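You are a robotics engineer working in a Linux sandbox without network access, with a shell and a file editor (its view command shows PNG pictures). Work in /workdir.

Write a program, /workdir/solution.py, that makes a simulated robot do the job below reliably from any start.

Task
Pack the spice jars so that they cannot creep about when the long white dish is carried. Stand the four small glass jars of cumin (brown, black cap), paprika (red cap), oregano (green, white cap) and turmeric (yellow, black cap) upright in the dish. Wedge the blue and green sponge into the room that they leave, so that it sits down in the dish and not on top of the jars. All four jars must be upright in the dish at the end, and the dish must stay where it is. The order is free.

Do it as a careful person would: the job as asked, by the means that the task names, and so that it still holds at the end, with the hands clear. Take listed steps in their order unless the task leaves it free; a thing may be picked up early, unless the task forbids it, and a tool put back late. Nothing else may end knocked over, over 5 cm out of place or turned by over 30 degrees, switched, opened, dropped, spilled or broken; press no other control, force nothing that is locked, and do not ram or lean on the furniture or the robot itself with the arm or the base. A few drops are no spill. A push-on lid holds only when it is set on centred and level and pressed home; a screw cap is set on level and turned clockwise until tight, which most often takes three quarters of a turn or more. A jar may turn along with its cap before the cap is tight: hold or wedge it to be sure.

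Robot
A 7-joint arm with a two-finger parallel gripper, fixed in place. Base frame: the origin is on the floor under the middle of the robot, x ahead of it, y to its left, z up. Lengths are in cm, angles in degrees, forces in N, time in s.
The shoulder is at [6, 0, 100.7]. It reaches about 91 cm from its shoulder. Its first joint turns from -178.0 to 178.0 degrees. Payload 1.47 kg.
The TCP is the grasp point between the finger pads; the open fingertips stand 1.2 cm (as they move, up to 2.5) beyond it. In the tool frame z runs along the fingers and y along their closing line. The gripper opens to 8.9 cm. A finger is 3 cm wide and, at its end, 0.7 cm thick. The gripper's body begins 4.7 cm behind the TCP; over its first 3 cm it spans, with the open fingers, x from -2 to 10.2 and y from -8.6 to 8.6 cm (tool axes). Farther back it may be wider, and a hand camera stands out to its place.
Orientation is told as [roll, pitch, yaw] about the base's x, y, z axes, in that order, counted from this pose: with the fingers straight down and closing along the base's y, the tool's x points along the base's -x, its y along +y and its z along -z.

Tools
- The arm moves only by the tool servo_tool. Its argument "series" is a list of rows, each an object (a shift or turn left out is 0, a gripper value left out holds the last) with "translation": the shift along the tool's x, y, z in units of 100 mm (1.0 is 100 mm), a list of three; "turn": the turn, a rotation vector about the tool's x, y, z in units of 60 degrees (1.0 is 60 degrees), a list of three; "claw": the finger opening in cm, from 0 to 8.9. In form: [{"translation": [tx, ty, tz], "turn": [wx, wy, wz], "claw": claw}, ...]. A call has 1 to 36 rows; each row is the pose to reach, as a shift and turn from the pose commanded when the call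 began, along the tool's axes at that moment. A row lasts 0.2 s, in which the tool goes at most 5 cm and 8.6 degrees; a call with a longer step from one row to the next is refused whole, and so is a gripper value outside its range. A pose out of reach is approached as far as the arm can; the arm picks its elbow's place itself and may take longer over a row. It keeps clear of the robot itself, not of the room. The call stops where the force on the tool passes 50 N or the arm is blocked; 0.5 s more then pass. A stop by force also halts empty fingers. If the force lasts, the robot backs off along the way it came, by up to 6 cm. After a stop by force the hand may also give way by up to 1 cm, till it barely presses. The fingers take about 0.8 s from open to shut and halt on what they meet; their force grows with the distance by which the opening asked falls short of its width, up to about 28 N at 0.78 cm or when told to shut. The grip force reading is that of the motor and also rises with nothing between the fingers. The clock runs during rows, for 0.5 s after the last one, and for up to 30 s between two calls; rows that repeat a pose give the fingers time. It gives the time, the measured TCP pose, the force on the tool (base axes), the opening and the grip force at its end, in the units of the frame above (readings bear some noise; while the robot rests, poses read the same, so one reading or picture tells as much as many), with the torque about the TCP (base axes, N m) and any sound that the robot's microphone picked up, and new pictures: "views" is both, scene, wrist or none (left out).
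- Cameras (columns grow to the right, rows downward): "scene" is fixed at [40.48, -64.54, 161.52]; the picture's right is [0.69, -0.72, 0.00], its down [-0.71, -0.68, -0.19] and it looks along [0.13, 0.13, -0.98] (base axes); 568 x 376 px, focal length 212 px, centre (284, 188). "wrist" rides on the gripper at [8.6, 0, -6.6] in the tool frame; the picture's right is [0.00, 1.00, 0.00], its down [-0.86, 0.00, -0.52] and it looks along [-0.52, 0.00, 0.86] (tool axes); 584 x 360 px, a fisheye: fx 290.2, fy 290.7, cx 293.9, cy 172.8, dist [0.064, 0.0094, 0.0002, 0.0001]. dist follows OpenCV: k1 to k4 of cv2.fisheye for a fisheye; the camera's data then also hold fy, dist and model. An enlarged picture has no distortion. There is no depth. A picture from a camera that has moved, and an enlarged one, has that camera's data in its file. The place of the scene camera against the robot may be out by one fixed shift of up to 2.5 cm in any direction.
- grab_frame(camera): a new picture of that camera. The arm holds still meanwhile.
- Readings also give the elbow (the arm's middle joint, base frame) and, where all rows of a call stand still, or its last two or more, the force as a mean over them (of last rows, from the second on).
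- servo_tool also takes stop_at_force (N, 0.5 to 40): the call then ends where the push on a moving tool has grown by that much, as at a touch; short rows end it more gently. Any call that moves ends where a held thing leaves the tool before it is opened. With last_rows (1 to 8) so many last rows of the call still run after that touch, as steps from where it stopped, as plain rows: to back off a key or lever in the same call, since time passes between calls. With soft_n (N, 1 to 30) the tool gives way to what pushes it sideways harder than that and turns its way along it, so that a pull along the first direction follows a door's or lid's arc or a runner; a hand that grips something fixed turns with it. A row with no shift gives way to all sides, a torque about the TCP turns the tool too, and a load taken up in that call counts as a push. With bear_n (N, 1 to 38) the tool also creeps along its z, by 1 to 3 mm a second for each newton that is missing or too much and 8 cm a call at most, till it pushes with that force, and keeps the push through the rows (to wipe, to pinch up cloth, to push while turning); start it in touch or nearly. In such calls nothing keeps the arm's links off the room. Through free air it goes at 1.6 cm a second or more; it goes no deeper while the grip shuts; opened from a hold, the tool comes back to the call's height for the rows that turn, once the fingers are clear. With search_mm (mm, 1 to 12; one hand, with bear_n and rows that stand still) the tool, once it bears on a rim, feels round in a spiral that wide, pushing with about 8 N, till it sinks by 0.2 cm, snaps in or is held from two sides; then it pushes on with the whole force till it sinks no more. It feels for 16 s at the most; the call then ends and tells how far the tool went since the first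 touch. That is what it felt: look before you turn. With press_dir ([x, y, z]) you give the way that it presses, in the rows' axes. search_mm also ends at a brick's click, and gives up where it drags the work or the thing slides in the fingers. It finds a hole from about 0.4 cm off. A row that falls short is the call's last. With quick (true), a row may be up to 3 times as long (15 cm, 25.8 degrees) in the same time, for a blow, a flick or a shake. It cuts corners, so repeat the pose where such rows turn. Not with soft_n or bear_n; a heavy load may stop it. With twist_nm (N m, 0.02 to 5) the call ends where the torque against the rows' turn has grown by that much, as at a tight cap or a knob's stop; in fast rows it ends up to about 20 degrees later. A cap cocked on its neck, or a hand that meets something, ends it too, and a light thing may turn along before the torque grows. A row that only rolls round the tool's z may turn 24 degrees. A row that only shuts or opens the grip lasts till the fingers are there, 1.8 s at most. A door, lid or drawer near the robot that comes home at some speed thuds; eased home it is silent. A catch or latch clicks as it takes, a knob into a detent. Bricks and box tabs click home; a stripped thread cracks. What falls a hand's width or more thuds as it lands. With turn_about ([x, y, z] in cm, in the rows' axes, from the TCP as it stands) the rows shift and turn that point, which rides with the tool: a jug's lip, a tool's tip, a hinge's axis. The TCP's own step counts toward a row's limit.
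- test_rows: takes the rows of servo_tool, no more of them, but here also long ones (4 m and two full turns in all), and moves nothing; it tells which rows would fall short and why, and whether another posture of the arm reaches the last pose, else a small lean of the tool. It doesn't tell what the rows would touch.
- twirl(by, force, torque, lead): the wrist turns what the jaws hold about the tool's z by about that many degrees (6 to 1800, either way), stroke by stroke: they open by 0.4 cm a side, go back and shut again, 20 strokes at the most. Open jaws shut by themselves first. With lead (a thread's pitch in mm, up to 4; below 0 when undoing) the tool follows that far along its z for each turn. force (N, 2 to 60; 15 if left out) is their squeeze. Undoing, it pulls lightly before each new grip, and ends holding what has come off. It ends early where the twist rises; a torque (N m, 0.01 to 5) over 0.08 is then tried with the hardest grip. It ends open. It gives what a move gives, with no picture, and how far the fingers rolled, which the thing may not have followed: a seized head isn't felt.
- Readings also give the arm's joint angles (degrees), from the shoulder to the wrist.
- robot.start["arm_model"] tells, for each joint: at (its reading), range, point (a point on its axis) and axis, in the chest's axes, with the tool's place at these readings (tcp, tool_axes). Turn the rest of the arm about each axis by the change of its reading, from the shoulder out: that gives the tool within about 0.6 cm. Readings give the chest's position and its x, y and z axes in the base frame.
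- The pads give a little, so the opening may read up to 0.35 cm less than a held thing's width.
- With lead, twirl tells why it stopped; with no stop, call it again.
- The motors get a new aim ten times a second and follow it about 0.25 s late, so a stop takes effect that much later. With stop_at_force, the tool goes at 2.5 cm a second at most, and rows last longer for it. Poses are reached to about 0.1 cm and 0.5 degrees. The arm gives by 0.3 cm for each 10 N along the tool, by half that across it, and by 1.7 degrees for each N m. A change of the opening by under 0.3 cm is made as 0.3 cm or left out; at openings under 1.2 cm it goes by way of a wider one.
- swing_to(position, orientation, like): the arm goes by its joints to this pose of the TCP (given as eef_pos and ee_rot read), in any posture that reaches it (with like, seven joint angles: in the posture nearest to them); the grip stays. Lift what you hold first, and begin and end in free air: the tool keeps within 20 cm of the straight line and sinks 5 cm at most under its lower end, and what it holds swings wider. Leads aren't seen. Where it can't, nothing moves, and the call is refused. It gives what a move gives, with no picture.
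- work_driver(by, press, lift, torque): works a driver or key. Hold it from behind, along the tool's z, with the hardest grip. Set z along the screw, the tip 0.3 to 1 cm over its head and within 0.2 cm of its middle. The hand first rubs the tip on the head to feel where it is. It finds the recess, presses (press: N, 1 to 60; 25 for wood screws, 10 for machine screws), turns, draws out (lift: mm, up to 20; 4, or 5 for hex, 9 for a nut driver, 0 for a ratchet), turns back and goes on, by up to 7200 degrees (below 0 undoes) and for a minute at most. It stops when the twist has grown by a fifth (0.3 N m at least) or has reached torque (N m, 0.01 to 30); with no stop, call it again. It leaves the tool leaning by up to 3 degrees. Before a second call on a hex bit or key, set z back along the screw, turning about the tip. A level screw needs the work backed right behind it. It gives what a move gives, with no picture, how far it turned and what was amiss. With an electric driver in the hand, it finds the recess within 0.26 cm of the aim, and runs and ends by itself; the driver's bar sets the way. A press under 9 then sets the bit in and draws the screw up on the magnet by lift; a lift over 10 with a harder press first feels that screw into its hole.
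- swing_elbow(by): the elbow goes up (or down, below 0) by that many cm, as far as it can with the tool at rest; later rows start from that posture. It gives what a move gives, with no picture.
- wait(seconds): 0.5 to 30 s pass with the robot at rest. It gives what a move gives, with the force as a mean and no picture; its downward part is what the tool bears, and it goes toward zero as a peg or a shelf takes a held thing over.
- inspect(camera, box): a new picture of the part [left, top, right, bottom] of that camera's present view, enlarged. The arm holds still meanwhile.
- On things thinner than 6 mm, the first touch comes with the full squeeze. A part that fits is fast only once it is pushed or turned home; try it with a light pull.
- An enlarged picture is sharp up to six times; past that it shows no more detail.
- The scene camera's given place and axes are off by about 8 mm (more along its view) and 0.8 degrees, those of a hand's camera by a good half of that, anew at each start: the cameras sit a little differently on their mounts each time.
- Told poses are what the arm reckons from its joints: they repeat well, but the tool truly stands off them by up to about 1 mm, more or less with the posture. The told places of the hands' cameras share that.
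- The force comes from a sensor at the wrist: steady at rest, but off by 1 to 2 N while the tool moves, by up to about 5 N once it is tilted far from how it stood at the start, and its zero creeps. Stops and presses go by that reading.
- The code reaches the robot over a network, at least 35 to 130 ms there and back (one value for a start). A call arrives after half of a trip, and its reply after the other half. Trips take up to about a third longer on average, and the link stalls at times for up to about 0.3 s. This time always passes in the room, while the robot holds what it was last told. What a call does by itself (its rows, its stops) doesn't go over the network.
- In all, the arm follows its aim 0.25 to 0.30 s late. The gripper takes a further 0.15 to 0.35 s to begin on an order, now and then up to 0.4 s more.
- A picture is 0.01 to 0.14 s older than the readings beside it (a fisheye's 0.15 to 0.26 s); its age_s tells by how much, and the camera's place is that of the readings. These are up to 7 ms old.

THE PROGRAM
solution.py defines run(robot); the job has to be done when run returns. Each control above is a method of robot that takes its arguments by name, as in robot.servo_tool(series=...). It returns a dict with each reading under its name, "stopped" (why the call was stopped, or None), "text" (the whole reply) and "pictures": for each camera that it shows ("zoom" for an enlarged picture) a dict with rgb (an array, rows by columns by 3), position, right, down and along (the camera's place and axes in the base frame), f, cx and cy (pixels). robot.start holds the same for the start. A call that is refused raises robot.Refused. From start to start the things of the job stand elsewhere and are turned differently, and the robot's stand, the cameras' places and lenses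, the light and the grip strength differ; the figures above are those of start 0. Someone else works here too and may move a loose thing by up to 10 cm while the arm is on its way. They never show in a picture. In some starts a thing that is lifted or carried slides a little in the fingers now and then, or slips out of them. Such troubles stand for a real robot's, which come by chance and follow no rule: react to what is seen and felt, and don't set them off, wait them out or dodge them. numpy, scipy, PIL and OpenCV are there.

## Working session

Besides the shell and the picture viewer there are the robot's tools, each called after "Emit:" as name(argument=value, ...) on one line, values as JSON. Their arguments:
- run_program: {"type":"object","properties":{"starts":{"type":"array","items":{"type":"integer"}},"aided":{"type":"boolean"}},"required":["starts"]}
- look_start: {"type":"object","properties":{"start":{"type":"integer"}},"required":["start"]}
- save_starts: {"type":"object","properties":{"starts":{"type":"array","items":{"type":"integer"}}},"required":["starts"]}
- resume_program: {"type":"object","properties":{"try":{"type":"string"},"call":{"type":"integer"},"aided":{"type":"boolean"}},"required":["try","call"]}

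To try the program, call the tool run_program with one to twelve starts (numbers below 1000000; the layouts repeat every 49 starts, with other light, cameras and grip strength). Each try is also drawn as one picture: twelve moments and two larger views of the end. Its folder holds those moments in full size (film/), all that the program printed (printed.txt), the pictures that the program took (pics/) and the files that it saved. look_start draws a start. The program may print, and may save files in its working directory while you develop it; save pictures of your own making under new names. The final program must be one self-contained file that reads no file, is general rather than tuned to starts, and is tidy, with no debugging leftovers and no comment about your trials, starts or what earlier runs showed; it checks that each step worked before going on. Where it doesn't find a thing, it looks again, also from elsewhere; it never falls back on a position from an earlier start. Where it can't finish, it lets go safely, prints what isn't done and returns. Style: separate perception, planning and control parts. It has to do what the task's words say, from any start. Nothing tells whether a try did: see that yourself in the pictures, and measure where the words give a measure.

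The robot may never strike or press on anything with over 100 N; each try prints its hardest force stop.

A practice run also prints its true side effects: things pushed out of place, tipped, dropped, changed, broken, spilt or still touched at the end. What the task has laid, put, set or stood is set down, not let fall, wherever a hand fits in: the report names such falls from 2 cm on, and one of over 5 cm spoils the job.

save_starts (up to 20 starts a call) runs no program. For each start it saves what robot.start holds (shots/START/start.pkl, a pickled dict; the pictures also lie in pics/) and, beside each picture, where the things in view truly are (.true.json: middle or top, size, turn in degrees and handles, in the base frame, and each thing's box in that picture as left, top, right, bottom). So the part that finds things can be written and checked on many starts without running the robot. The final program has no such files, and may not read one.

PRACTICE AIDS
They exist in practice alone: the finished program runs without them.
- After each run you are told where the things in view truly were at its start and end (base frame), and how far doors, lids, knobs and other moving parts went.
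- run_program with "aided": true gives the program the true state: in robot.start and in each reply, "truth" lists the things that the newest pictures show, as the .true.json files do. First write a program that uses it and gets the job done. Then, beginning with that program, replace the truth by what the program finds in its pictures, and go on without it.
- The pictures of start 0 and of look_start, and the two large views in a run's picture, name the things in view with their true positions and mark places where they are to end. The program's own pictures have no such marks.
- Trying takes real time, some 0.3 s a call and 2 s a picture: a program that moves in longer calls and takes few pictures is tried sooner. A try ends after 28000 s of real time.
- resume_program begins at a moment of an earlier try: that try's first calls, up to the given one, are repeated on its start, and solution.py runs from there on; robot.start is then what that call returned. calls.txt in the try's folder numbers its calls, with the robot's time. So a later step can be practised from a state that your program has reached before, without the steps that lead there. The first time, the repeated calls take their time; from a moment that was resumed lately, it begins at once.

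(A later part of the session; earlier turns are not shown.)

```bash
cd /workdir && sed -n 1,420p solution.py
```

```text
"""Pack four spice jars into the long white dish and wedge the sponge against them.

The jars go into one end of the dish as a two-by-two block, which fills its width.
The sponge is lowered lengthwise behind them, pushes them together and is then
twisted: two of its corners are squeezed between the long walls and a third sits
in the groove between the last two jars.

Parts: geometry and world model, perception, planning, control, the job.
Lengths are in cm, angles in degrees and forces in N, all in the base frame.
"""
from dataclasses import dataclass, field, replace
from itertools import islice

import cv2
import numpy as np
from scipy import ndimage
from scipy.optimize import least_squares
from scipy.spatial import ConvexHull
from scipy.spatial.transform import Rotation

# =============================================================================
# Geometry and world model
# =============================================================================

TABLE_Z = 91.0                              # nominal height of the table top
JAR_COUNT = 4
JAR_RADIUS, JAR_HEIGHT, JAR_SHOULDER = 2.3, 10.7, 7.9
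CAP_RADIUS = 1.95
DISH_OUTER, DISH_INNER = (13.25, 5.25), (12.85, 4.85)       # half sizes
DISH_FLOOR, DISH_HEIGHT = 0.4, 1.6
SPONGE_HALF, SPONGE_HEIGHT = (4.8, 3.3), 3.2
CARTON_HALF, CARTON_HEIGHT = (6.5, 3.25), 7.5
SLAB_SIZES = {"dish": (DISH_OUTER, DISH_HEIGHT), "sponge": (SPONGE_HALF, SPONGE_HEIGHT),
              "carton": (CARTON_HALF, CARTON_HEIGHT)}

UP = np.array([0.0, 0.0, 1.0])
SHOULDER = np.array([6.0, 0.0, 100.7])
TOOL_DOWN = np.diag([-1.0, 1.0, -1.0])      # the tool's axes at orientation [0, 0, 0]


class Trouble(Exception):
    """A step could not be planned or did not work; the text says which."""


def wrap(angle, period=360.0):
    return (angle + period / 2) % period - period / 2


def direction(angle):
    angle = np.radians(angle)
    return np.stack([np.cos(angle), np.sin(angle)], axis=-1)


def bearing(vector):
    return np.degrees(np.arctan2(vector[..., 1], vector[..., 0]))


def norm(vector):
    return np.linalg.norm(vector, axis=-1)


def at_height(xy, z):
    return np.stack(np.broadcast_arrays(xy[..., 0], xy[..., 1], z), axis=-1)


def azimuth(place):
    """The direction of a place as seen from the shoulder."""
    return bearing(place[..., :2] - SHOULDER[:2])


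def radius(place):
    return norm(place[..., :2] - SHOULDER[:2])


def turn_matrix(angle):
    return np.column_stack([direction(angle), direction(angle + 90)])


def make_pose(xy, z, heading, lean):
    """A pose is [x, y, z, heading, lean]; arrays of poses broadcast.

    The hand camera stands out toward the heading, the fingers lean that way from
    straight down, and their closing line is always level.
    """
    xy = np.asarray(xy, float)
    return np.stack(np.broadcast_arrays(xy[..., 0], xy[..., 1], z, heading, lean), axis=-1)


def tool_axes(pose):
    """The tool's x, y and z axes as the columns of a matrix."""
    heading, lean = np.radians(pose[..., 3]), np.radians(pose[..., 4:5])
    ahead = np.stack([np.cos(heading), np.sin(heading), 0 * heading], axis=-1)
    x = np.cos(lean) * ahead + np.sin(lean) * UP
    z = np.sin(lean) * ahead - np.cos(lean) * UP
    return np.stack([x, np.cross(z, x), z], axis=-1)


def raised(pose, height):
    return pose + np.array([0, 0, height, 0, 0])


def backed_off(pose, height):
    """The pose drawn back along the fingers until it stands higher by that much."""
    along = tool_axes(pose)[..., 2]
    result = np.array(pose)
    result[..., :3] += along * height / along[..., 2:]
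    return result


def wrist_turn(pose):
    """The heading counted from the arm's own direction, which is what the last joint does."""
    return wrap(pose[..., 3] - azimuth(pose))


def box_points(xs, ys, zs, spacing):
    """Points on the surface of a box."""
    axes = [np.linspace(low, high, int(np.ceil(abs(high - low) / spacing)) + 1) for low, high in (xs, ys, zs)]
    grid = np.stack(np.meshgrid(*axes, indexing="ij"), axis=-1)
    surface = np.ones(grid.shape[:3], bool)
    surface[1:-1, 1:-1, 1:-1] = False
    return grid[surface]


def fingertip_reach(opening):
    return np.interp(opening, [2.0, 4.6, 6.6, 8.9], [2.5, 2.25, 1.87, 1.2])


def finger_parts(opening):
    """The convex parts of the finger on the +y side, each as points in the tool frame."""
    inner, tip = opening / 2, fingertip_reach(opening)
    link = np.linspace([0, inner + 1.8, tip - 4.4], [0, min(inner + 5.0, 8.7), tip - 7.5], 6)
    return [box_points((-1.55, 1.55), (inner, inner + 0.75), (tip - 5.3, tip), 0.9),
            box_points((-1.0, 1.0), (inner + 0.75, inner + 1.45), (tip - 4.0, tip - 0.9), 1.05),
            box_points((-1.55, 1.55), (inner + 0.75, inner + 1.8), (tip - 5.3, tip - 4.0), 1.3),
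            np.vstack([link + [0.8, 0, 0], link - [0.8, 0, 0]])]


def hand_points(opening):
    """The outline of fingers, gripper body and camera in the tool frame."""
    finger = np.vstack(finger_parts(opening))
    body = [box_points((-half, half), (-5.4, 5.4), (z, z), 1.4)
            for z, half in ((-4.7, 2.1), (-7.0, 2.5), (-10.0, 3.0), (-13.0, 3.6))]
    back_box = box_points((-5.9, -3.0), (-2.5, 2.5), (-12.6, -8.0), 1.7)
    camera = box_points((7.4, 11.2), (-1.6, 1.6), (-10.3, -6.4), 2.0)
    return np.vstack([finger, finger * [1, -1, 1], *body, back_box, camera])


def prism_distance(flat_distance, height_above):
    outside = np.hypot(np.maximum(flat_distance, 0), np.maximum(height_above, 0))
    return outside + np.minimum(np.maximum(flat_distance, height_above), 0)


def rectangle_distance(local, half):
    beyond = np.abs(local) - half
    return prism_distance(beyond[..., 0], beyond[..., 1])


@dataclass(eq=False)
class Jar:
    """An upright jar."""
    xy: np.ndarray
    base: float
    yaw: float = 0.0
    kind: str = "jar"

    @property
    def top(self):
        return self.base + JAR_HEIGHT

    def footprint(self):
        return self.xy + JAR_RADIUS * direction(np.arange(0, 360, 20))

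    def distance(self, points):
        off_axis, z = norm(points[..., :2] - self.xy), points[..., 2]
        return np.minimum(prism_distance(off_axis - JAR_RADIUS, z - self.base - JAR_SHOULDER),
                          prism_distance(off_axis - CAP_RADIUS, z - self.top))


@dataclass(eq=False)
class Slab:
    """A box-shaped thing that lies flat: the dish, the sponge or a carton."""
    xy: np.ndarray
    base: float
    yaw: float
    kind: str

    @property
    def half(self):
        return np.array(SLAB_SIZES[self.kind][0])

    @property
    def top(self):
        return self.base + SLAB_SIZES[self.kind][1]

    def to_local(self, xy):
        return (xy - self.xy) @ turn_matrix(self.yaw)

    def to_world(self, local):
        return self.xy + np.asarray(local) @ turn_matrix(self.yaw).T

    def footprint(self):
        corners = np.array([[1, 1], [-1, 1], [-1, -1], [1, -1], [1, 1]]) * self.half
        return self.to_world(np.linspace(corners[:-1], corners[1:], 6, endpoint=False).reshape(-1, 2))

    def flat_distance(self, xy):
        return rectangle_distance(self.to_local(xy), self.half)

    def distance(self, points):
        return prism_distance(self.flat_distance(points[..., :2]), points[..., 2] - self.top)


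@dataclass
class World:
    """What is known to stand on the table."""
    table_z: float = TABLE_Z
    jars: list = field(default_factory=list)
    dish: Slab = None
    sponge: Slab = None
    carton: Slab = None
    trodden: list = field(default_factory=list)     # outlines of things that have stood there: surely table
    mishaps: list = field(default_factory=list)     # hand poses at which a step has failed

    def things(self, without=()):
        things = self.jars + [self.dish, self.sponge, self.carton]
        return [thing for thing in things if thing is not None and thing not in without]

    def add(self, thing):
        if thing.kind == "jar":
            self.jars.append(thing)
        else:
            setattr(self, thing.kind, thing)
        thing.base = self.support_z(thing)

    def remove(self, thing):
        if thing.kind == "jar":
            self.jars.remove(thing)
        else:
            setattr(self, thing.kind, None)

    def support_z(self, thing):
        """The height of its underside: on the table, in the dish, or aslant on the dish's rim."""
        if self.dish is None or thing.kind == "dish":
            return self.table_z
        outside = self.dish.flat_distance(thing.xy + 0.7 * (thing.footprint() - thing.xy))
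        if outside.max() < 0:
            return self.table_z + DISH_FLOOR
        return self.table_z + (0.7 * DISH_HEIGHT if outside.min() < 0 else 0.0)

    def depth_on_table(self, xy):
        """How far places lie inside the part of the table that things have stood on."""
        points = np.vstack(self.trodden + [thing.footprint() for thing in self.things()])
        edges = ConvexHull(points).equations
        return -(xy @ edges[:, :2].T + edges[:, 2]).max(axis=-1)

# =============================================================================
# Perception
# =============================================================================

COLOURS = {"dish": "pale", "sponge": "green", "carton": "printed green"}
COLOUR_DEPTHS = {"jar": 2.05, "dish": 0.0, "sponge": 0.4, "carton": CARTON_HEIGHT}     # down its sides
EDGE_GROWTHS = {"jar": 0.0, "dish": 0.05, "sponge": -0.12, "carton": 0.0}              # of its top over its size
MOUNT_DOUBT = np.array([0.5, 0.5, 1.0, 0.007, 0.007, 0.007])
COARSEST_PIXELS = {"jar": 0.42, "dish": 0.42, "sponge": 0.42, "carton": 0.7}           # to tell anything by
WHITE_TINT = np.array([1.0, 0.97, 0.92])    # of white things indoors, which the colour maps count on
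MAX_VIEWS = 24
MAX_SCATTER = 62.0                          # farther from the other things, a thing is not on their table
SEEN, ABSENT = 0.55, 0.35                   # shares of an outline that shows where it should


def ramp(value, low, high):
    return np.clip((value - low) / (high - low), 0, 1)


def filled(patches):
    """The patches of a colour map with their holes and dents filled in."""
    mask = cv2.morphologyEx((patches > 0.4).astype(np.uint8), cv2.MORPH_CLOSE, np.ones((3, 3), np.uint8))
    for contour in cv2.findContours(mask, cv2.RETR_EXTERNAL, cv2.CHAIN_APPROX_SIMPLE)[0]:
        cv2.fillConvexPoly(mask, cv2.convexHull(contour), 1)
    return cv2.GaussianBlur(mask.astype(np.float32), (0, 0), 0.8)


class View:
    """A picture of the hand camera, with the hand as it stood. load is what it held, in the tool frame."""

    def __init__(self, reading, mount, gains, load=None):
        picture = reading["pictures"]["wrist"]
        self.focal = np.array([picture["f"], picture["fy"]])
        self.middle = np.array([picture["cx"], picture["cy"]])
        self.distortion = np.asarray(picture["dist"], float)
        self.told_position = np.asarray(picture["position"], float)
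        self.told_axes = np.column_stack([picture[key] for key in ("right", "down", "along")])

        self.raw = cv2.GaussianBlur(picture["rgb"].astype(np.float32), (0, 0), 0.7)
        self.develop(gains)

        tcp, axes = measured_frame(reading)
        parts = [part * [1, side, 1] for part in finger_parts(reading["finger_gap"]) for side in (1, -1)]
        parts.append(box_points((-2.5, 2.5), (-5.4, 5.4), (-5.0, -4.2), 1.0))
        self.loaded = load is not None
        self.hand = [tcp + part @ axes.T for part in parts + [load] * self.loaded]
        self.remount(mount)

    def develop(self, gains):
        """Takes the colour cast out with these gains and maps how much each pixel has of each colour."""
        self.image = self.raw * gains.astype(np.float32)
        self.tone = np.log(self.image + 12)
        red, green, blue = np.moveaxis(self.image + 4, -1, 0)
        brightness = (red + green + blue) / np.median(red + green + blue)
        not_green = ramp(green / red, 1.35, 1.15)
        neutral = ramp(blue / red, 0.58, 0.78) * not_green
        caps = [ramp(green / red, 0.55, 0.42) * ramp(blue / green, 0.42, 0.55),     # red
                neutral * ramp(brightness, 1.7, 1.1),                               # black
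                neutral * ramp(brightness, 0.7, 1.3)]                               # white
        self.colours = {
            "cap": np.max(caps, axis=0),
            "green": ramp(green / np.maximum(red, blue), 1.03, 1.28),
            "pale": ramp(blue / red, 0.55, 1.0) * not_green * ramp(brightness, 0.5, 1.0),
            "table": ramp(blue / green, 0.45, 0.55) * ramp(blue / red, 0.85, 0.75) * ramp(green / red, 0.58, 0.66)}
        self.colours["printed green"] = filled(self.colours["green"])

    def camera(self, mount):
        """The camera's place and axes, if it sits off by a shift and a turn (radians) along its own axes."""
        return (self.told_position + self.told_axes @ mount[:3],
                self.told_axes @ Rotation.from_rotvec(mount[3:]).as_matrix())

    def remount(self, mount):
        self.position, self.axes = self.camera(mount)
        covered = np.zeros(self.image.shape[:2], np.uint8)
        for part in self.hand:
            cv2.fillConvexPoly(covered, cv2.convexHull(self.project(part).astype(np.int32)), 1)
        self.free = 1.0 - cv2.dilate(covered, np.ones((15, 15), np.uint8)).astype(np.float32)
        self.free[[0, 1, -2, -1]] = self.free[:, [0, 1, -2, -1]] = 0

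    def project(self, points):
        local = (points - self.position) @ self.axes
        off_axis = np.maximum(norm(local[..., :2]), 1e-9)
        angle = np.arctan2(off_axis, local[..., 2])
        bent = angle * np.polyval([*self.distortion[::-1], 1.0], angle ** 2)
        return self.middle + self.focal * local[..., :2] * (bent / off_axis)[..., None]

    def sample(self, points, *images):
        """The images' values where the points (at least two axes of them) show; 0 outside the picture."""
        pixels = self.project(points).astype(np.float32).reshape(-1, points.shape[-2], 2)
        chunks = np.array_split(pixels, len(pixels) // 30000 + 1)
        return [np.concatenate([cv2.remap(image, chunk, None, cv2.INTER_LINEAR) for chunk in chunks])
                .reshape(points.shape[:-1] + image.shape[2:]) for image in images]

    def pixel_size(self, thing):
        """The length that a pixel spans on the thing's top, at the most."""
        sight = at_height(thing.xy, thing.top) - self.position
        return norm(sight) ** 2 / max(-sight[2], 1.0) / self.focal[0]

    def resolves(self, thing):
        return self.pixel_size(thing) < COARSEST_PIXELS[thing.kind]

    def unhidden(self, points, others):
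        """Whether the camera sees the points past the other things."""
        sight = self.position - points
        rays = points[:, None] + sight[:, None] / sight[:, None, 2:] * np.arange(0.4, 11, 0.7)[:, None]
        passed = [other.distance(rays).min(axis=1) > 0.1 for other in others]
        return np.all([np.ones(len(points), bool), *passed], axis=0)


def white_gains(views):
    """The gains that give the brightest and least yellow things in the views their usual tint."""
    pixels = np.vstack([view.raw[view.free > 0.9] for view in views]) + 4
    bright = pixels[pixels.sum(axis=1) >= np.percentile(pixels.sum(axis=1), 97)]
    blueness = bright[:, 2] / bright[:, 0]
    gains = WHITE_TINT / np.median(bright[blueness >= np.percentile(blueness, 70)], axis=0)
    return np.clip(gains / gains.mean(), 0.7, 1.4)


def rim(thing):
    """Points along the edge of the thing's top and their outward normals, in its own frame."""
    if thing.kind == "jar":
        normals = direction(np.arange(0, 360, 10.0))
        return CAP_RADIUS * normals, normals
    points, normals = [], []
    for normal in direction(np.arange(0, 360, 90.0)):
        along = np.array([-normal[1], normal[0]])
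        straight = np.abs(along) @ thing.half - 1.0
        steps = np.linspace(-straight, straight, int(2 * straight / 0.8) + 2)
        points.append(normal * (thing.half + EDGE_GROWTHS[thing.kind]) + steps[:, None] * along)
        normals.append(np.tile(normal, (len(steps), 1)))
    return np.vstack(points), np.vstack(normals)


def outline(view, thing, xy, yaw):
    """The thing's outline as the camera would see it at the places xy [..., 2]: points and normals."""
    points, normals = (part @ turn_matrix(yaw).T for part in rim(thing))
    points = xy[..., None, :] + points
    side_shows = np.sum((view.position[:2] - points) * normals, axis=-1) > 0
    return at_height(points, thing.top - COLOUR_DEPTHS[thing.kind] * side_shows), at_height(normals, 0)


def edge_contrasts(view, thing, places, yaw, band):
    """For each place and each point of the outline there: how well an edge shows, and whether it is in view."""
    points, normals = outline(view, thing, places, yaw)
    image = view.tone if thing.kind == "jar" else view.colours[COLOURS[thing.kind]]
    beyond = points + band * normals
    if thing.kind == "dish":
        beyond[..., 2] -= DISH_HEIGHT * (np.sum((view.position - points) * normals, axis=-1) > 0)
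    inner, inner_free = view.sample(points - band * normals, image, view.free)
    outer, outer_free = view.sample(beyond, image, view.free)
    if thing.kind != "jar":
        return ramp(inner - outer, 0, 0.25 if thing.kind == "dish" else 0.6), inner_free * outer_free
    spots = at_height(places[:, None] + 0.55 * rim(thing)[0][::4], thing.top)
    top, coloured, top_free = view.sample(spots, image, view.colours["cap"], view.free)
    own = top.mean(axis=1, keepdims=True)
    plain = ramp(norm(top - own).mean(axis=1), 0.4, 0.18) * ramp(coloured.mean(axis=1), 0.15, 0.5)
    on_side = points[..., 2:] < thing.top
    side = np.sum(inner * on_side, axis=1, keepdims=True) / np.maximum(on_side.sum(axis=1, keepdims=True), 1)
    own = own + on_side * np.mean(side - own, axis=-1, keepdims=True)       # the side lies in another light
    return (ramp(norm(outer - own) - norm(inner - own), 0, 0.25) * plain[:, None],
            inner_free * outer_free * top_free.min(axis=1, keepdims=True))


def worst_side(thing, contrast, usable):
    """How well the side shows that shows least; a side of which little is in view has the benefit of the doubt."""
    sides = np.round(bearing(rim(thing)[1]) / 90) % 4 == np.arange(4)[:, None]
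```

Emit:
run_program(starts=[200,213,217,222,226,230,234,236,237,241,245,255])

```text
start 200: the program ran to its end; ended at 268 s after 139 calls; force stops 0; side effects: none; picture: runs/025_start200/film.png
truly, at the start (base frame, cm): spice jar middle [53.0, 46.0, 96.2], turned -37.0 degrees; slice dish top [53.2, 26.1, 91.4], turned -39.0 degrees; spice jar middle [80.9, 3.4, 96.2], turned 136.0 degrees; spice jar middle [33.5, 34.9, 96.2], turned -45.0 degrees; spice jar middle [54.3, 1.6, 96.2], turned -48.0 degrees; sponge middle [49.0, 10.6, 92.6]; dish of apple slices middle [53.2, 26.1, 91.8], turned -39.0 degrees; lid middle [54.3, 1.6, 100.8], turned -48.0 degrees; lid middle [33.5, 34.9, 100.8], turned -45.0 degrees; lid middle [53.0, 46.0, 100.8], turned -37.0 degrees
truly, at the end (base frame, cm): spice jar middle [46.6, 34.7, 96.6], turned -41.0 degrees; slice dish top [53.2, 26.1, 91.4], turned -39.0 degrees; spice jar middle [43.6, 30.9, 96.6], turned 143.0 degrees; spice jar middle [47.1, 27.8, 96.6], turned 5.0 degrees; spice jar middle [50.3, 31.8, 96.6], turned -79.0 degrees; sponge middle [53.8, 25.7, 93.0]; dish of apple slices middle [53.2, 26.1, 91.8], turned -39.0 degrees; lid middle [47.1, 27.8, 101.2], turned 5.0 degrees; lid middle [50.2, 31.8, 101.2], turned -79.0 degrees; lid middle [43.6, 30.9, 101.2], turned 143.0 degrees; lid middle [46.6, 34.7, 101.2], turned -41.0 degrees
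Done: the four jars stand in the dish and the sponge is wedged in behind them.

start 213: the program ran to its end; ended at 303 s after 154 calls; force stops 0; side effects: none; picture: runs/025_start213/film.png
truly, at the start (base frame, cm): spice jar middle [46.7, 57.8, 96.2], turned 48.0 degrees; slice dish top [60.5, 29.8, 91.4], turned -92.0 degrees; spice jar middle [70.2, 14.5, 96.2], turned -45.0 degrees; spice jar middle [34.6, 38.7, 96.2], turned 44.0 degrees; spice jar middle [53.7, 10.0, 96.2], turned 131.0 degrees; sponge middle [36.1, 23.6, 92.6]; dish of apple slices middle [60.5, 29.8, 91.8], turned -92.0 degrees; lid middle [53.7, 10.0, 100.8], turned 131.0 degrees; lid middle [34.6, 38.7, 100.8], turned 44.0 degrees; lid middle [70.2, 14.5, 100.8], turned -45.0 degrees
truly, at the end (base frame, cm): spice jar middle [62.8, 19.1, 96.6], turned 11.0 degrees; slice dish top [60.7, 29.8, 91.4], turned -92.0 degrees; spice jar middle [57.8, 19.3, 96.6], turned -77.0 degrees; spice jar middle [63.0, 23.7, 96.6], turned 26.0 degrees; spice jar middle [58.4, 23.8, 96.6], turned -170.0 degrees; sponge middle [60.8, 30.7, 93.0]; dish of apple slices middle [60.7, 29.8, 91.8], turned -92.0 degrees; lid middle [58.4, 23.9, 101.2], turned -170.0 degrees; lid middle [63.0, 23.7, 101.2], turned 26.0 degrees; lid middle [57.8, 19.3, 101.2], turned -77.0 degrees; lid middle [62.8, 19.1, 101.2], turned 11.0 degrees; tea box middle [76.4, -1.1, 94.8], turned -45.0 degrees
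Moving the jar: something is not where it was; trying anew.
Moving the jar: it slipped; trying anew.
Done: the four jars stand in the dish and the sponge is wedged in behind them.

start 217: the program ran to its end; ended at 277 s after 127 calls; force stops 0; side effects: none; picture: runs/025_start217/film.png
truly, at the start (base frame, cm): spice jar middle [56.5, 52.0, 96.2], turned -49.0 degrees; slice dish top [66.8, 30.9, 91.4], turned 26.0 degrees; spice jar middle [80.6, 22.6, 96.2], turned 53.0 degrees; spice jar middle [38.8, 40.1, 96.2], turned -45.0 degrees; spice jar middle [66.5, 5.9, 96.2], turned -45.0 degrees; sponge middle [42.4, 28.5, 92.6]; dish of apple slices middle [66.8, 30.9, 91.8], turned 26.0 degrees; lid middle [38.8, 40.1, 100.8], turned -45.0 degrees
truly, at the end (base frame, cm): spice jar middle [77.3, 33.5, 96.6], turned -42.0 degrees; slice dish top [66.8, 31.0, 91.4], turned 26.0 degrees; spice jar middle [75.2, 37.9, 96.6], turned 67.0 degrees; spice jar middle [71.0, 35.8, 96.6], turned -112.0 degrees; spice jar middle [73.1, 31.8, 96.6], turned -31.0 degrees; sponge middle [66.0, 30.6, 93.0]; dish of apple slices middle [66.8, 31.0, 91.8], turned 26.0 degrees; lid middle [73.1, 31.8, 101.2], turned -31.0 degrees; lid middle [71.0, 35.8, 101.2], turned -112.0 degrees; lid middle [77.3, 33.5, 101.2], turned -42.0 degrees; lid middle [75.2, 37.9, 101.2], turned 67.0 degrees; tea box middle [84.3, -0.3, 94.8], turned -45.0 degrees
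Moving the jar: it slipped; trying anew.
Done: the four jars stand in the dish and the sponge is wedged in behind them.

start 222: the program ran to its end; ended at 257 s after 120 calls; force stops 0; side effects: none; picture: runs/025_start222/film.png
truly, at the start (base frame, cm): spice jar middle [26.6, 55.2, 96.2], turned 50.0 degrees; slice dish top [45.7, 34.5, 91.4], turned -133.0 degrees; spice jar middle [63.8, 15.7, 96.2], turned 139.0 degrees; spice jar middle [36.7, 38.8, 96.2], turned 45.0 degrees; spice jar middle [47.3, 3.5, 96.2], turned -49.0 degrees; sponge middle [54.2, 15.3, 92.6]; dish of apple slices middle [45.7, 34.5, 91.8], turned -133.0 degrees; lid middle [26.6, 55.2, 100.8], turned 50.0 degrees; lid middle [36.7, 38.8, 100.8], turned 45.0 degrees
truly, at the end (base frame, cm): spice jar middle [39.8, 32.1, 96.6], turned 24.0 degrees; slice dish top [45.6, 34.5, 91.4], turned -133.0 degrees; spice jar middle [36.6, 28.7, 96.6], turned -113.0 degrees; spice jar middle [40.2, 25.2, 96.6], turned 29.0 degrees; spice jar middle [43.7, 28.7, 96.6], turned -50.0 degrees; sponge middle [46.2, 35.3, 93.0]; dish of apple slices middle [45.6, 34.5, 91.8], turned -133.0 degrees; lid middle [43.7, 28.7, 101.2], turned -50.0 degrees; lid middle [39.8, 32.1, 101.2], turned 24.0 degrees; lid middle [40.2, 25.2, 101.2], turned 29.0 degrees; lid middle [36.6, 28.7, 101.2], turned -113.0 degrees
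Done: the four jars stand in the dish and the sponge is wedged in behind them.

start 226: the program ran to its end; ended at 302 s after 135 calls; force stops 0; side effects: none; picture: runs/025_start226/film.png
truly, at the start (base frame, cm): spice jar middle [30.0, 50.9, 96.2], turned -129.0 degrees; slice dish top [53.2, 31.6, 91.4], turned 134.0 degrees; spice jar middle [43.3, 25.4, 96.2], turned -39.0 degrees; spice jar middle [10.9, 40.9, 96.2], turned 44.0 degrees; spice jar middle [27.0, 10.2, 96.2], turned 136.0 degrees; sponge middle [22.5, 44.7, 92.6]; dish of apple slices middle [53.2, 31.6, 91.8], turned 134.0 degrees; lid middle [43.3, 25.4, 100.8], turned -39.0 degrees; lid middle [27.0, 10.2, 100.8], turned 136.0 degrees; lid middle [30.0, 50.9, 100.8], turned -129.0 degrees; lid middle [10.9, 40.9, 100.8], turned 44.0 degrees; tea box middle [60.0, -0.5, 94.8], turned -45.0 degrees
truly, at the end (base frame, cm): spice jar middle [44.2, 37.3, 96.6], turned -150.0 degrees; slice dish top [53.2, 31.6, 91.4], turned 134.0 degrees; spice jar middle [47.6, 40.7, 96.6], turned -39.0 degrees; spice jar middle [50.8, 37.5, 96.6], turned -80.0 degrees; spice jar middle [47.3, 34.0, 96.6], turned -165.0 degrees; sponge middle [53.7, 31.0, 93.0]; dish of apple slices middle [53.2, 31.6, 91.8], turned 134.0 degrees; lid middle [50.8, 37.5, 101.2], turned -80.0 degrees; lid middle [47.3, 34.0, 101.2], turned -165.0 degrees; lid middle [44.2, 37.3, 101.2], turned -150.0 degrees; lid middle [47.6, 40.7, 101.2], turned -39.0 degrees; tea box middle [60.0, -0.5, 94.8], turned -45.0 degrees
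Moving the jar: something is not where it was; trying anew.
Done: the four jars stand in the dish and the sponge is wedged in behind them.

start 230: the program ran to its end; ended at 264 s after 128 calls; force stops 0; side effects: none; picture: runs/025_start230/film.png
truly, at the start (base frame, cm): spice jar middle [35.9, 53.6, 96.2], turned -45.0 degrees; slice dish top [52.7, 43.2, 91.4], turned 40.0 degrees; spice jar middle [53.9, 25.9, 96.2], turned -131.0 degrees; spice jar middle [20.3, 45.2, 96.2], turned 129.0 degrees; spice jar middle [46.8, 13.9, 96.2], turned 42.0 degrees; sponge middle [33.3, 20.4, 92.6]; dish of apple slices middle [52.7, 43.2, 91.8], turned 40.0 degrees; lid middle [46.8, 13.9, 100.8], turned 42.0 degrees; lid middle [53.9, 25.9, 100.8], turned -131.0 degrees; tea box middle [69.8, 3.8, 94.8], turned -45.0 degrees
truly, at the end (base frame, cm): spice jar middle [43.2, 38.4, 96.6], turned -59.0 degrees; slice dish top [52.7, 43.2, 91.4], turned 40.0 degrees; spice jar middle [46.2, 34.5, 96.6], turned 161.0 degrees; spice jar middle [49.7, 37.5, 96.6], turned 94.0 degrees; spice jar middle [46.6, 41.4, 96.6], turned 100.0 degrees; sponge middle [53.3, 43.7, 93.0]; dish of apple slices middle [52.7, 43.2, 91.8], turned 40.0 degrees; lid middle [49.7, 37.5, 101.2], turned 94.0 degrees; lid middle [46.6, 41.4, 101.2], turned 100.0 degrees; lid middle [46.2, 34.5, 101.2], turned 161.0 degrees; lid middle [43.2, 38.4, 101.2], turned -59.0 degrees
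Done: the four jars stand in the dish and the sponge is wedged in behind them.

start 234: the program ran to its end; ended at 369 s after 152 calls; force stops 0; side effects: none; picture: runs/025_start234/film.png
truly, at the start (base frame, cm): spice jar middle [77.0, -5.7, 96.2], turned -90.0 degrees; slice dish top [76.8, -30.4, 91.4], turned 117.0 degrees; spice jar middle [72.4, -49.4, 96.2], turned -90.0 degrees; spice jar middle [59.0, -12.2, 96.2], turned -7.0 degrees; spice jar middle [49.6, -46.2, 96.2], turned 173.0 degrees; sponge middle [58.7, -35.1, 92.6]; dish of apple slices middle [76.8, -30.4, 91.8], turned 117.0 degrees; lid middle [59.0, -12.2, 100.8], turned -7.0 degrees; lid middle [49.6, -46.2, 100.8], turned 173.0 degrees; lid middle [77.0, -5.7, 100.8], turned -90.0 degrees; lid middle [72.4, -49.4, 100.8], turned -90.0 degrees
truly, at the end (base frame, cm): spice jar middle [79.8, -40.8, 96.6], turned -101.0 degrees; slice dish top [76.9, -30.5, 91.4], turned 118.0 degrees; spice jar middle [84.0, -38.7, 96.6], turned -80.0 degrees; spice jar middle [81.9, -34.6, 96.6], turned -19.0 degrees; spice jar middle [77.4, -36.9, 96.6], turned 161.0 degrees; sponge middle [76.6, -29.9, 93.0]; dish of apple slices middle [76.9, -30.5, 91.8], turned 118.0 degrees; lid middle [77.4, -36.9, 101.2], turned 161.0 degrees; lid middle [81.9, -34.6, 101.2], turned -19.0 degrees; lid middle [79.8, -40.8, 101.2], turned -101.0 degrees; lid middle [84.0, -38.7, 101.2], turned -80.0 degrees
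Done: the four jars stand in the dish and the sponge is wedged in behind them.

start 236: the program ran to its end; ended at 349 s after 133 calls; force stops 0; side effects: none; picture: runs/025_start236/film.png
truly, at the start (base frame, cm): spice jar middle [55.1, 63.0, 96.2], turned 131.0 degrees; slice dish top [78.8, 31.6, 91.4], turned -136.0 degrees; spice jar middle [80.7, 18.0, 96.2], turned -45.0 degrees; spice jar middle [47.4, 44.8, 96.2], turned 43.0 degrees; spice jar middle [70.3, 11.1, 96.2], turned -42.0 degrees; sponge middle [56.5, 17.9, 92.6]; dish of apple slices middle [78.8, 31.6, 91.8], turned -136.0 degrees; lid middle [47.4, 44.8, 100.8], turned 43.0 degrees; lid middle [70.3, 11.1, 100.8], turned -42.0 degrees; lid middle [80.7, 18.0, 100.8], turned -45.0 degrees
truly, at the end (base frame, cm): spice jar middle [84.8, 40.8, 96.6], turned 126.0 degrees; slice dish top [78.9, 31.7, 91.4], turned -136.0 degrees; spice jar middle [88.3, 37.2, 96.6], turned -31.0 degrees; spice jar middle [81.5, 37.7, 96.6], turned 11.0 degrees; spice jar middle [85.0, 34.0, 96.6], turned -8.0 degrees; sponge middle [78.5, 31.3, 93.0]; dish of apple slices middle [78.9, 31.7, 91.8], turned -136.0 degrees; lid middle [85.0, 34.0, 101.2], turned -8.0 degrees; lid middle [81.5, 37.7, 101.2], turned 11.0 degrees; lid middle [88.3, 37.2, 101.2], turned -31.0 degrees; tea box middle [86.9, 2.4, 94.8], turned -45.0 degrees; lid middle [84.8, 40.8, 101.2], turned 126.0 degrees
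Moving the jar: something is not where it was; trying anew.
Moving the sponge: there is no free way to carry it; trying anew.
Not done: the hand finds no way to move another jar into the dish. 3 of 4 jars are packed and the sponge is not wedged.

start 237: the program ran to its end; ended at 370 s after 158 calls; force stops 0; side effects: none; picture: runs/025_start237/film.png
truly, at the start (base frame, cm): spice jar middle [68.7, 20.4, 96.2], turned -88.0 degrees; slice dish top [65.4, -15.8, 91.4], turned -26.0 degrees; spice jar middle [59.9, -34.4, 96.2], turned -90.0 degrees; spice jar middle [46.0, 17.1, 96.2], turned 94.0 degrees; spice jar middle [38.1, -25.5, 96.2], turned -176.0 degrees; sponge middle [45.7, 1.6, 92.6]; dish of apple slices middle [65.4, -15.8, 91.8], turned -26.0 degrees; lid middle [38.1, -25.5, 100.8], turned -176.0 degrees; lid middle [46.0, 17.1, 100.8], turned 94.0 degrees; lid middle [59.9, -34.4, 100.8], turned -90.0 degrees
truly, at the end (base frame, cm): spice jar middle [54.8, -13.2, 96.6], turned -120.0 degrees; slice dish top [65.4, -15.7, 91.4], turned -26.0 degrees; spice jar middle [57.1, -8.7, 96.6], turned -8.0 degrees; spice jar middle [61.3, -10.8, 96.6], turned 59.0 degrees; spice jar middle [59.1, -15.4, 96.6], turned 153.0 degrees; sponge middle [66.2, -16.0, 93.0]; dish of apple slices middle [65.4, -15.7, 91.8], turned -26.0 degrees; lid middle [59.1, -15.4, 101.2], turned 153.0 degrees; lid middle [61.3, -10.8, 101.2], turned 59.0 degrees; lid middle [54.8, -13.2, 101.2], turned -120.0 degrees; lid middle [57.1, -8.7, 101.2], turned -8.0 degrees; tea box middle [53.2, -49.8, 94.8], turned -90.0 degrees
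Moving the jar: it slipped; trying anew.
Moving the jar: it slipped; trying anew.
Moving the jar: it slipped; trying anew.
Done: the four jars stand in the dish and the sponge is wedged in behind them.

start 241: the program ran to its end; ended at 266 s after 140 calls; force stops 0; side effects: none; picture: runs/025_start241/film.png
truly, at the start (base frame, cm): spice jar middle [26.2, 63.3, 96.2], turned 139.0 degrees; slice dish top [36.1, 40.6, 91.4], turned -83.0 degrees; spice jar middle [51.0, 17.5, 96.2], turned 137.0 degrees; spice jar middle [14.5, 46.8, 96.2], turned -45.0 degrees; spice jar middle [39.4, 15.1, 96.2], turned 51.0 degrees; sponge middle [19.3, 30.8, 92.6]; dish of apple slices middle [36.1, 40.6, 91.8], turned -83.0 degrees; lid middle [14.5, 46.8, 100.8], turned -45.0 degrees; lid middle [26.2, 63.3, 100.8], turned 139.0 degrees; lid middle [39.4, 15.1, 100.8], turned 51.0 degrees
truly, at the end (base frame, cm): spice jar middle [39.8, 30.4, 96.6], turned 109.0 degrees; slice dish top [36.1, 40.6, 91.4], turned -83.0 degrees; spice jar middle [34.8, 29.8, 96.6], turned 106.0 degrees; spice jar middle [34.5, 34.4, 96.6], turned -29.0 degrees; spice jar middle [39.3, 35.0, 96.6], turned 83.0 degrees; sponge middle [36.0, 41.2, 93.0]; dish of apple slices middle [36.1, 40.6, 91.8], turned -83.0 degrees; lid middle [39.3, 35.0, 101.2], turned 83.0 degrees; lid middle [34.5, 34.4, 101.2], turned -29.0 degrees; lid middle [39.8, 30.4, 101.2], turned 109.0 degrees; lid middle [34.8, 29.8, 101.2], turned 106.0 degrees; tea box middle [60.0, 6.5, 94.8], turned -45.0 degrees
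Done: the four jars stand in the dish and the sponge is wedged in behind them.

start 245: the program ran to its end; ended at 322 s after 159 calls; force stops 0; side effects: none; picture: runs/025_start245/film.png
truly, at the start (base frame, cm): spice jar middle [61.4, -43.1, 96.2], turned -127.0 degrees; slice dish top [38.6, -52.3, 91.4], turned 68.0 degrees; spice jar middle [13.7, -68.2, 96.2], turned -44.0 degrees; spice jar middle [44.7, -29.2, 96.2], turned -135.0 degrees; spice jar middle [7.4, -56.3, 96.2], turned 51.0 degrees; sponge middle [16.8, -45.6, 92.6]; dish of apple slices middle [38.6, -52.3, 91.8], turned 68.0 degrees; lid middle [44.7, -29.2, 100.8], turned -135.0 degrees; lid middle [61.4, -43.1, 100.8], turned -127.0 degrees; lid middle [7.4, -56.3, 100.8], turned 51.0 degrees; lid middle [13.7, -68.2, 100.8], turned -44.0 degrees
truly, at the end (base frame, cm): spice jar middle [45.0, -43.5, 96.6], turned -137.0 degrees; slice dish top [38.7, -52.3, 91.4], turned 68.0 degrees; spice jar middle [40.4, -41.6, 96.6], turned 59.0 degrees; spice jar middle [43.2, -47.9, 96.6], turned -168.0 degrees; spice jar middle [38.6, -45.8, 96.6], turned 31.0 degrees; sponge middle [38.3, -53.0, 93.0]; dish of apple slices middle [38.7, -52.3, 91.8], turned 68.0 degrees; lid middle [38.6, -45.8, 101.2], turned 31.0 degrees; lid middle [43.2, -47.9, 101.2], turned -168.0 degrees; lid middle [40.4, -41.6, 101.2], turned 59.0 degrees; lid middle [45.0, -43.5, 101.2], turned -137.0 degrees
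Done: the four jars stand in the dish and the sponge is wedged in behind them.

start 255: the program ran to its end; ended at 271 s after 136 calls; force stops 0; side effects: none; picture: runs/025_start255/film.png
truly, at the start (base frame, cm): spice jar middle [43.7, 51.4, 96.2], turned -137.0 degrees; slice dish top [48.7, 38.3, 91.4], turned -144.0 degrees; spice jar middle [65.5, 9.9, 96.2], turned 136.0 degrees; spice jar middle [29.4, 30.8, 96.2], turned -45.0 degrees; spice jar middle [53.2, 4.4, 96.2], turned 129.0 degrees; sponge middle [36.6, 13.0, 92.6]; dish of apple slices middle [48.7, 38.3, 91.8], turned -144.0 degrees; lid middle [53.2, 4.4, 100.8], turned 129.0 degrees; lid middle [65.5, 9.9, 100.8], turned 136.0 degrees; lid middle [29.4, 30.8, 100.8], turned -45.0 degrees; tea box middle [75.0, -9.6, 94.8], turned -45.0 degrees
truly, at the end (base frame, cm): spice jar middle [41.7, 30.1, 96.6], turned -151.0 degrees; slice dish top [48.7, 38.3, 91.4], turned -144.0 degrees; spice jar middle [38.7, 34.2, 96.6], turned -116.0 degrees; spice jar middle [45.4, 32.8, 96.6], turned -114.0 degrees; spice jar middle [42.5, 36.8, 96.6], turned 168.0 degrees; sponge middle [49.3, 38.7, 93.0]; dish of apple slices middle [48.7, 38.3, 91.8], turned -144.0 degrees; lid middle [45.4, 32.8, 101.2], turned -114.0 degrees; lid middle [42.5, 36.8, 101.2], turned 168.0 degrees; lid middle [41.7, 30.1, 101.2], turned -151.0 degrees; lid middle [38.7, 34.2, 101.2], turned -116.0 degrees
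Done: the four jars stand in the dish and the sponge is wedged in behind them.
```

View /workdir/runs/025_start236/film.png

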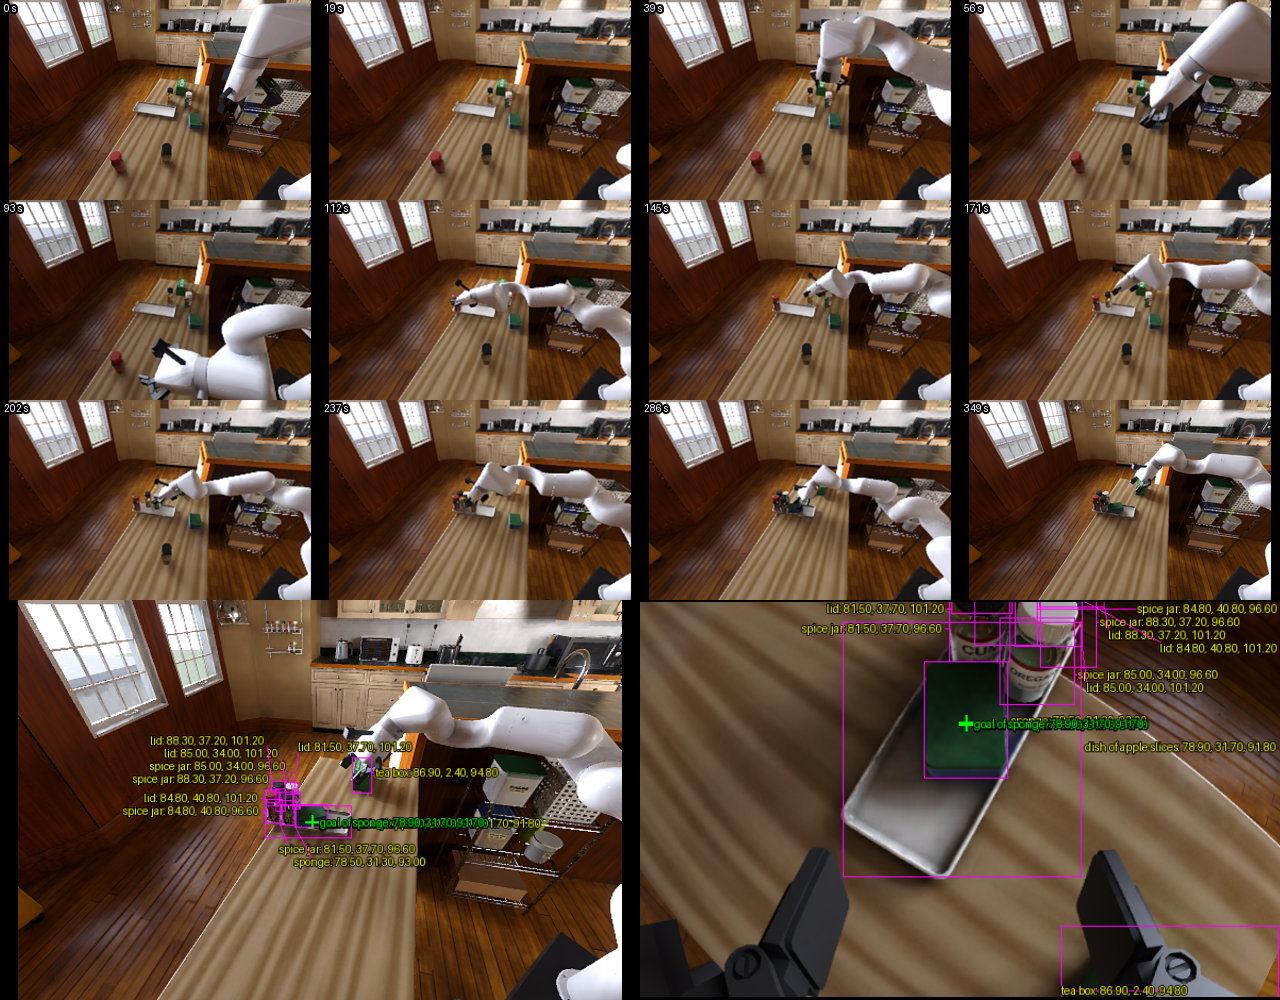

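```bash
cd /workdir && cat runs/025_start236/printed.txt && tail -70 runs/025_start236/calls.txt | cut -c1-200 && ls runs/025_start236 runs/025_start236/pics | head -120
```

```text
Moving the jar: something is not where it was; trying anew.
Moving the sponge: there is no free way to carry it; trying anew.
Not done: the hand finds no way to move another jar into the dish. 3 of 4 jars are packed and the sponge is not wedged.
64 168.2 s servo_tool
65 169.6 s servo_tool
66 171.2 s servo_tool
67 172.8 s servo_tool
68 175.4 s servo_tool
69 181.5 s servo_tool
70 183.8 s servo_tool
71 186.0 s servo_tool
72 187.6 s servo_tool
73 188.7 s servo_tool
74 189.5 s servo_tool
75 190.3 s servo_tool
76 191.5 s servo_tool
77 192.4 s servo_tool
78 193.4 s servo_tool
79 194.2 s servo_tool
80 195.4 s servo_tool
81 196.8 s servo_tool
82 200.7 s servo_tool
83 201.6 s servo_tool
84 207.8 s servo_tool
85 209.3 s servo_tool
86 210.6 s servo_tool
87 212.1 s servo_tool
88 213.5 s servo_tool
89 215.1 s servo_tool
90 216.6 s servo_tool
91 220.3 s servo_tool
92 225.2 s servo_tool
93 227.0 s servo_tool
94 228.4 s servo_tool
95 230.4 s servo_tool
96 232.5 s servo_tool
97 233.6 s servo_tool
98 234.4 s servo_tool
99 235.2 s servo_tool
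100 236.4 s servo_tool
101 237.2 s servo_tool
102 238.2 s servo_tool
103 239.0 s servo_tool
104 240.2 s servo_tool
105 244.2 s servo_tool
106 245.0 s servo_tool
107 246.8 s servo_tool
108 248.2 s servo_tool
109 249.8 s servo_tool
110 251.2 s servo_tool
111 253.2 s servo_tool
112 254.8 s servo_tool
113 258.0 s servo_tool
114 265.5 s servo_tool
115 267.5 s servo_tool
116 268.9 s servo_tool
117 271.8 s servo_tool
118 273.8 s servo_tool
119 277.5 s servo_tool
120 278.3 s servo_tool
121 285.6 s servo_tool
122 287.4 s servo_tool
123 289.1 s servo_tool
124 291.0 s servo_tool
125 292.6 s servo_tool
126 295.8 s servo_tool
127 300.4 s swing_to
128 302.9 s servo_tool
129 306.2 s servo_tool
130 311.6 s servo_tool
131 316.8 s servo_tool
132 318.2 s servo_tool
133 349.0 s servo_tool
runs/025_start236:
calls.txt
film
film.png
pics
printed.txt
solution.py

runs/025_start236/pics:
000_scene.json
000_scene.png
000_wrist.json
000_wrist.png
003_wrist.json
003_wrist.png
005_wrist.json
005_wrist.png
006_wrist.json
006_wrist.png
007_wrist.json
007_wrist.png
011_wrist.json
011_wrist.png
016_wrist.json
016_wrist.png
017_wrist.json
017_wrist.png
019_wrist.json
019_wrist.png
021_wrist.json
021_wrist.png
022_wrist.json
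022_wrist.png
024_wrist.json
024_wrist.png
025_wrist.json
025_wrist.png
027_wrist.json
027_wrist.png
029_wrist.json
029_wrist.png
030_wrist.json
030_wrist.png
031_wrist.json
031_wrist.png
033_wrist.json
033_wrist.png
036_wrist.json
036_wrist.png
037_wrist.json
037_wrist.png
043_wrist.json
043_wrist.png
045_wrist.json
045_wrist.png
046_wrist.json
046_wrist.png
052_wrist.json
052_wrist.png
062_wrist.json
062_wrist.png
066_wrist.json
066_wrist.png
072_wrist.json
072_wrist.png
077_wrist.json
077_wrist.png
079_wrist.json
079_wrist.png
089_wrist.json
089_wrist.png
090_wrist.json
090_wrist.png
095_wrist.json
095_wrist.png
099_wrist.json
099_wrist.png
104_wrist.json
104_wrist.png
105_wrist.json
105_wrist.png
115_wrist.json
115_wrist.png
116_wrist.json
116_wrist.png
117_wrist.json
117_wrist.png
122_wrist.json
122_wrist.png
123_wrist.json
123_wrist.png
127_wrist.json
127_wrist.png
132_wrist.json
132_wrist.png
141_wrist.json
141_wrist.png
142_wrist.json
142_wrist.png
147_wrist.json
147_wrist.png
148_wrist.json
148_wrist.png
155_wrist.json
155_wrist.png
159_wrist.json
159_wrist.png
161_wrist.json
161_wrist.png
162_wrist.json
162_wrist.png
163_wrist.json
163_wrist.png
```

```bash
cd /workdir && cat src/e_job.py
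```

```text
# =============================================================================
# The job
# =============================================================================

MAX_TRANSFERS, MAX_WEDGINGS = 30, 4
WANTED_PLAY, MAX_PLAY = 0.45, 0.7       # of the jars: after the first wedging, and after further ones


class Job:
    def __init__(self, robot):
        self.eyes = Eyes()
        self.world = self.eyes.world
        arm = Arm(robot)
        self.scout = Scout(arm, self.eyes)
        self.porter = Porter(arm, self.eyes, self.scout)
        self.layout = None

    def packed(self):
        return self.layout.packed(self.world) if self.layout and self.world.dish else []

    def inspect_dish(self, count):
        """Looks at the packed part of the dish from that many sides."""
        dish = self.world.dish
        for pose in close_looks(self.layout.to_world(dish, (-3.0, 0.0)), dish.top, 34.0)[:count]:
            self.scout.look_from(pose)

    def do(self):
        self.scout.survey()
        wedgings = 0
        for _ in range(MAX_TRANSFERS):
            self.scout.make_sure()
            if not self.packed():
                self.layout = choose_layout(self.world)
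            if is_wedged(self.world, self.layout, WANTED_PLAY if wedgings < 2 else MAX_PLAY):
                return
            if wedgings == MAX_WEDGINGS:
                raise Trouble("the sponge does not stay tight against the jars")
            transfer = next_transfer(self.world, self.layout)
            if self.porter.move(transfer) and transfer.purpose != "relay":
                wedgings += transfer.purpose == "wedge"
                self.inspect_dish(3 if transfer.purpose == "wedge" else 1)
        raise Trouble("too many steps have gone wrong")


def run(robot):
    job = Job(robot)
    try:
        job.do()
        print("Done: the four jars stand in the dish and the sponge is wedged in behind them.")
    except (Trouble, robot.Refused) as trouble:
        print(f"Not done: {trouble}. {len(job.packed())} of {JAR_COUNT} jars are packed and the sponge is not wedged.")
        job.porter.set_aside()
        job.porter.let_go()
```

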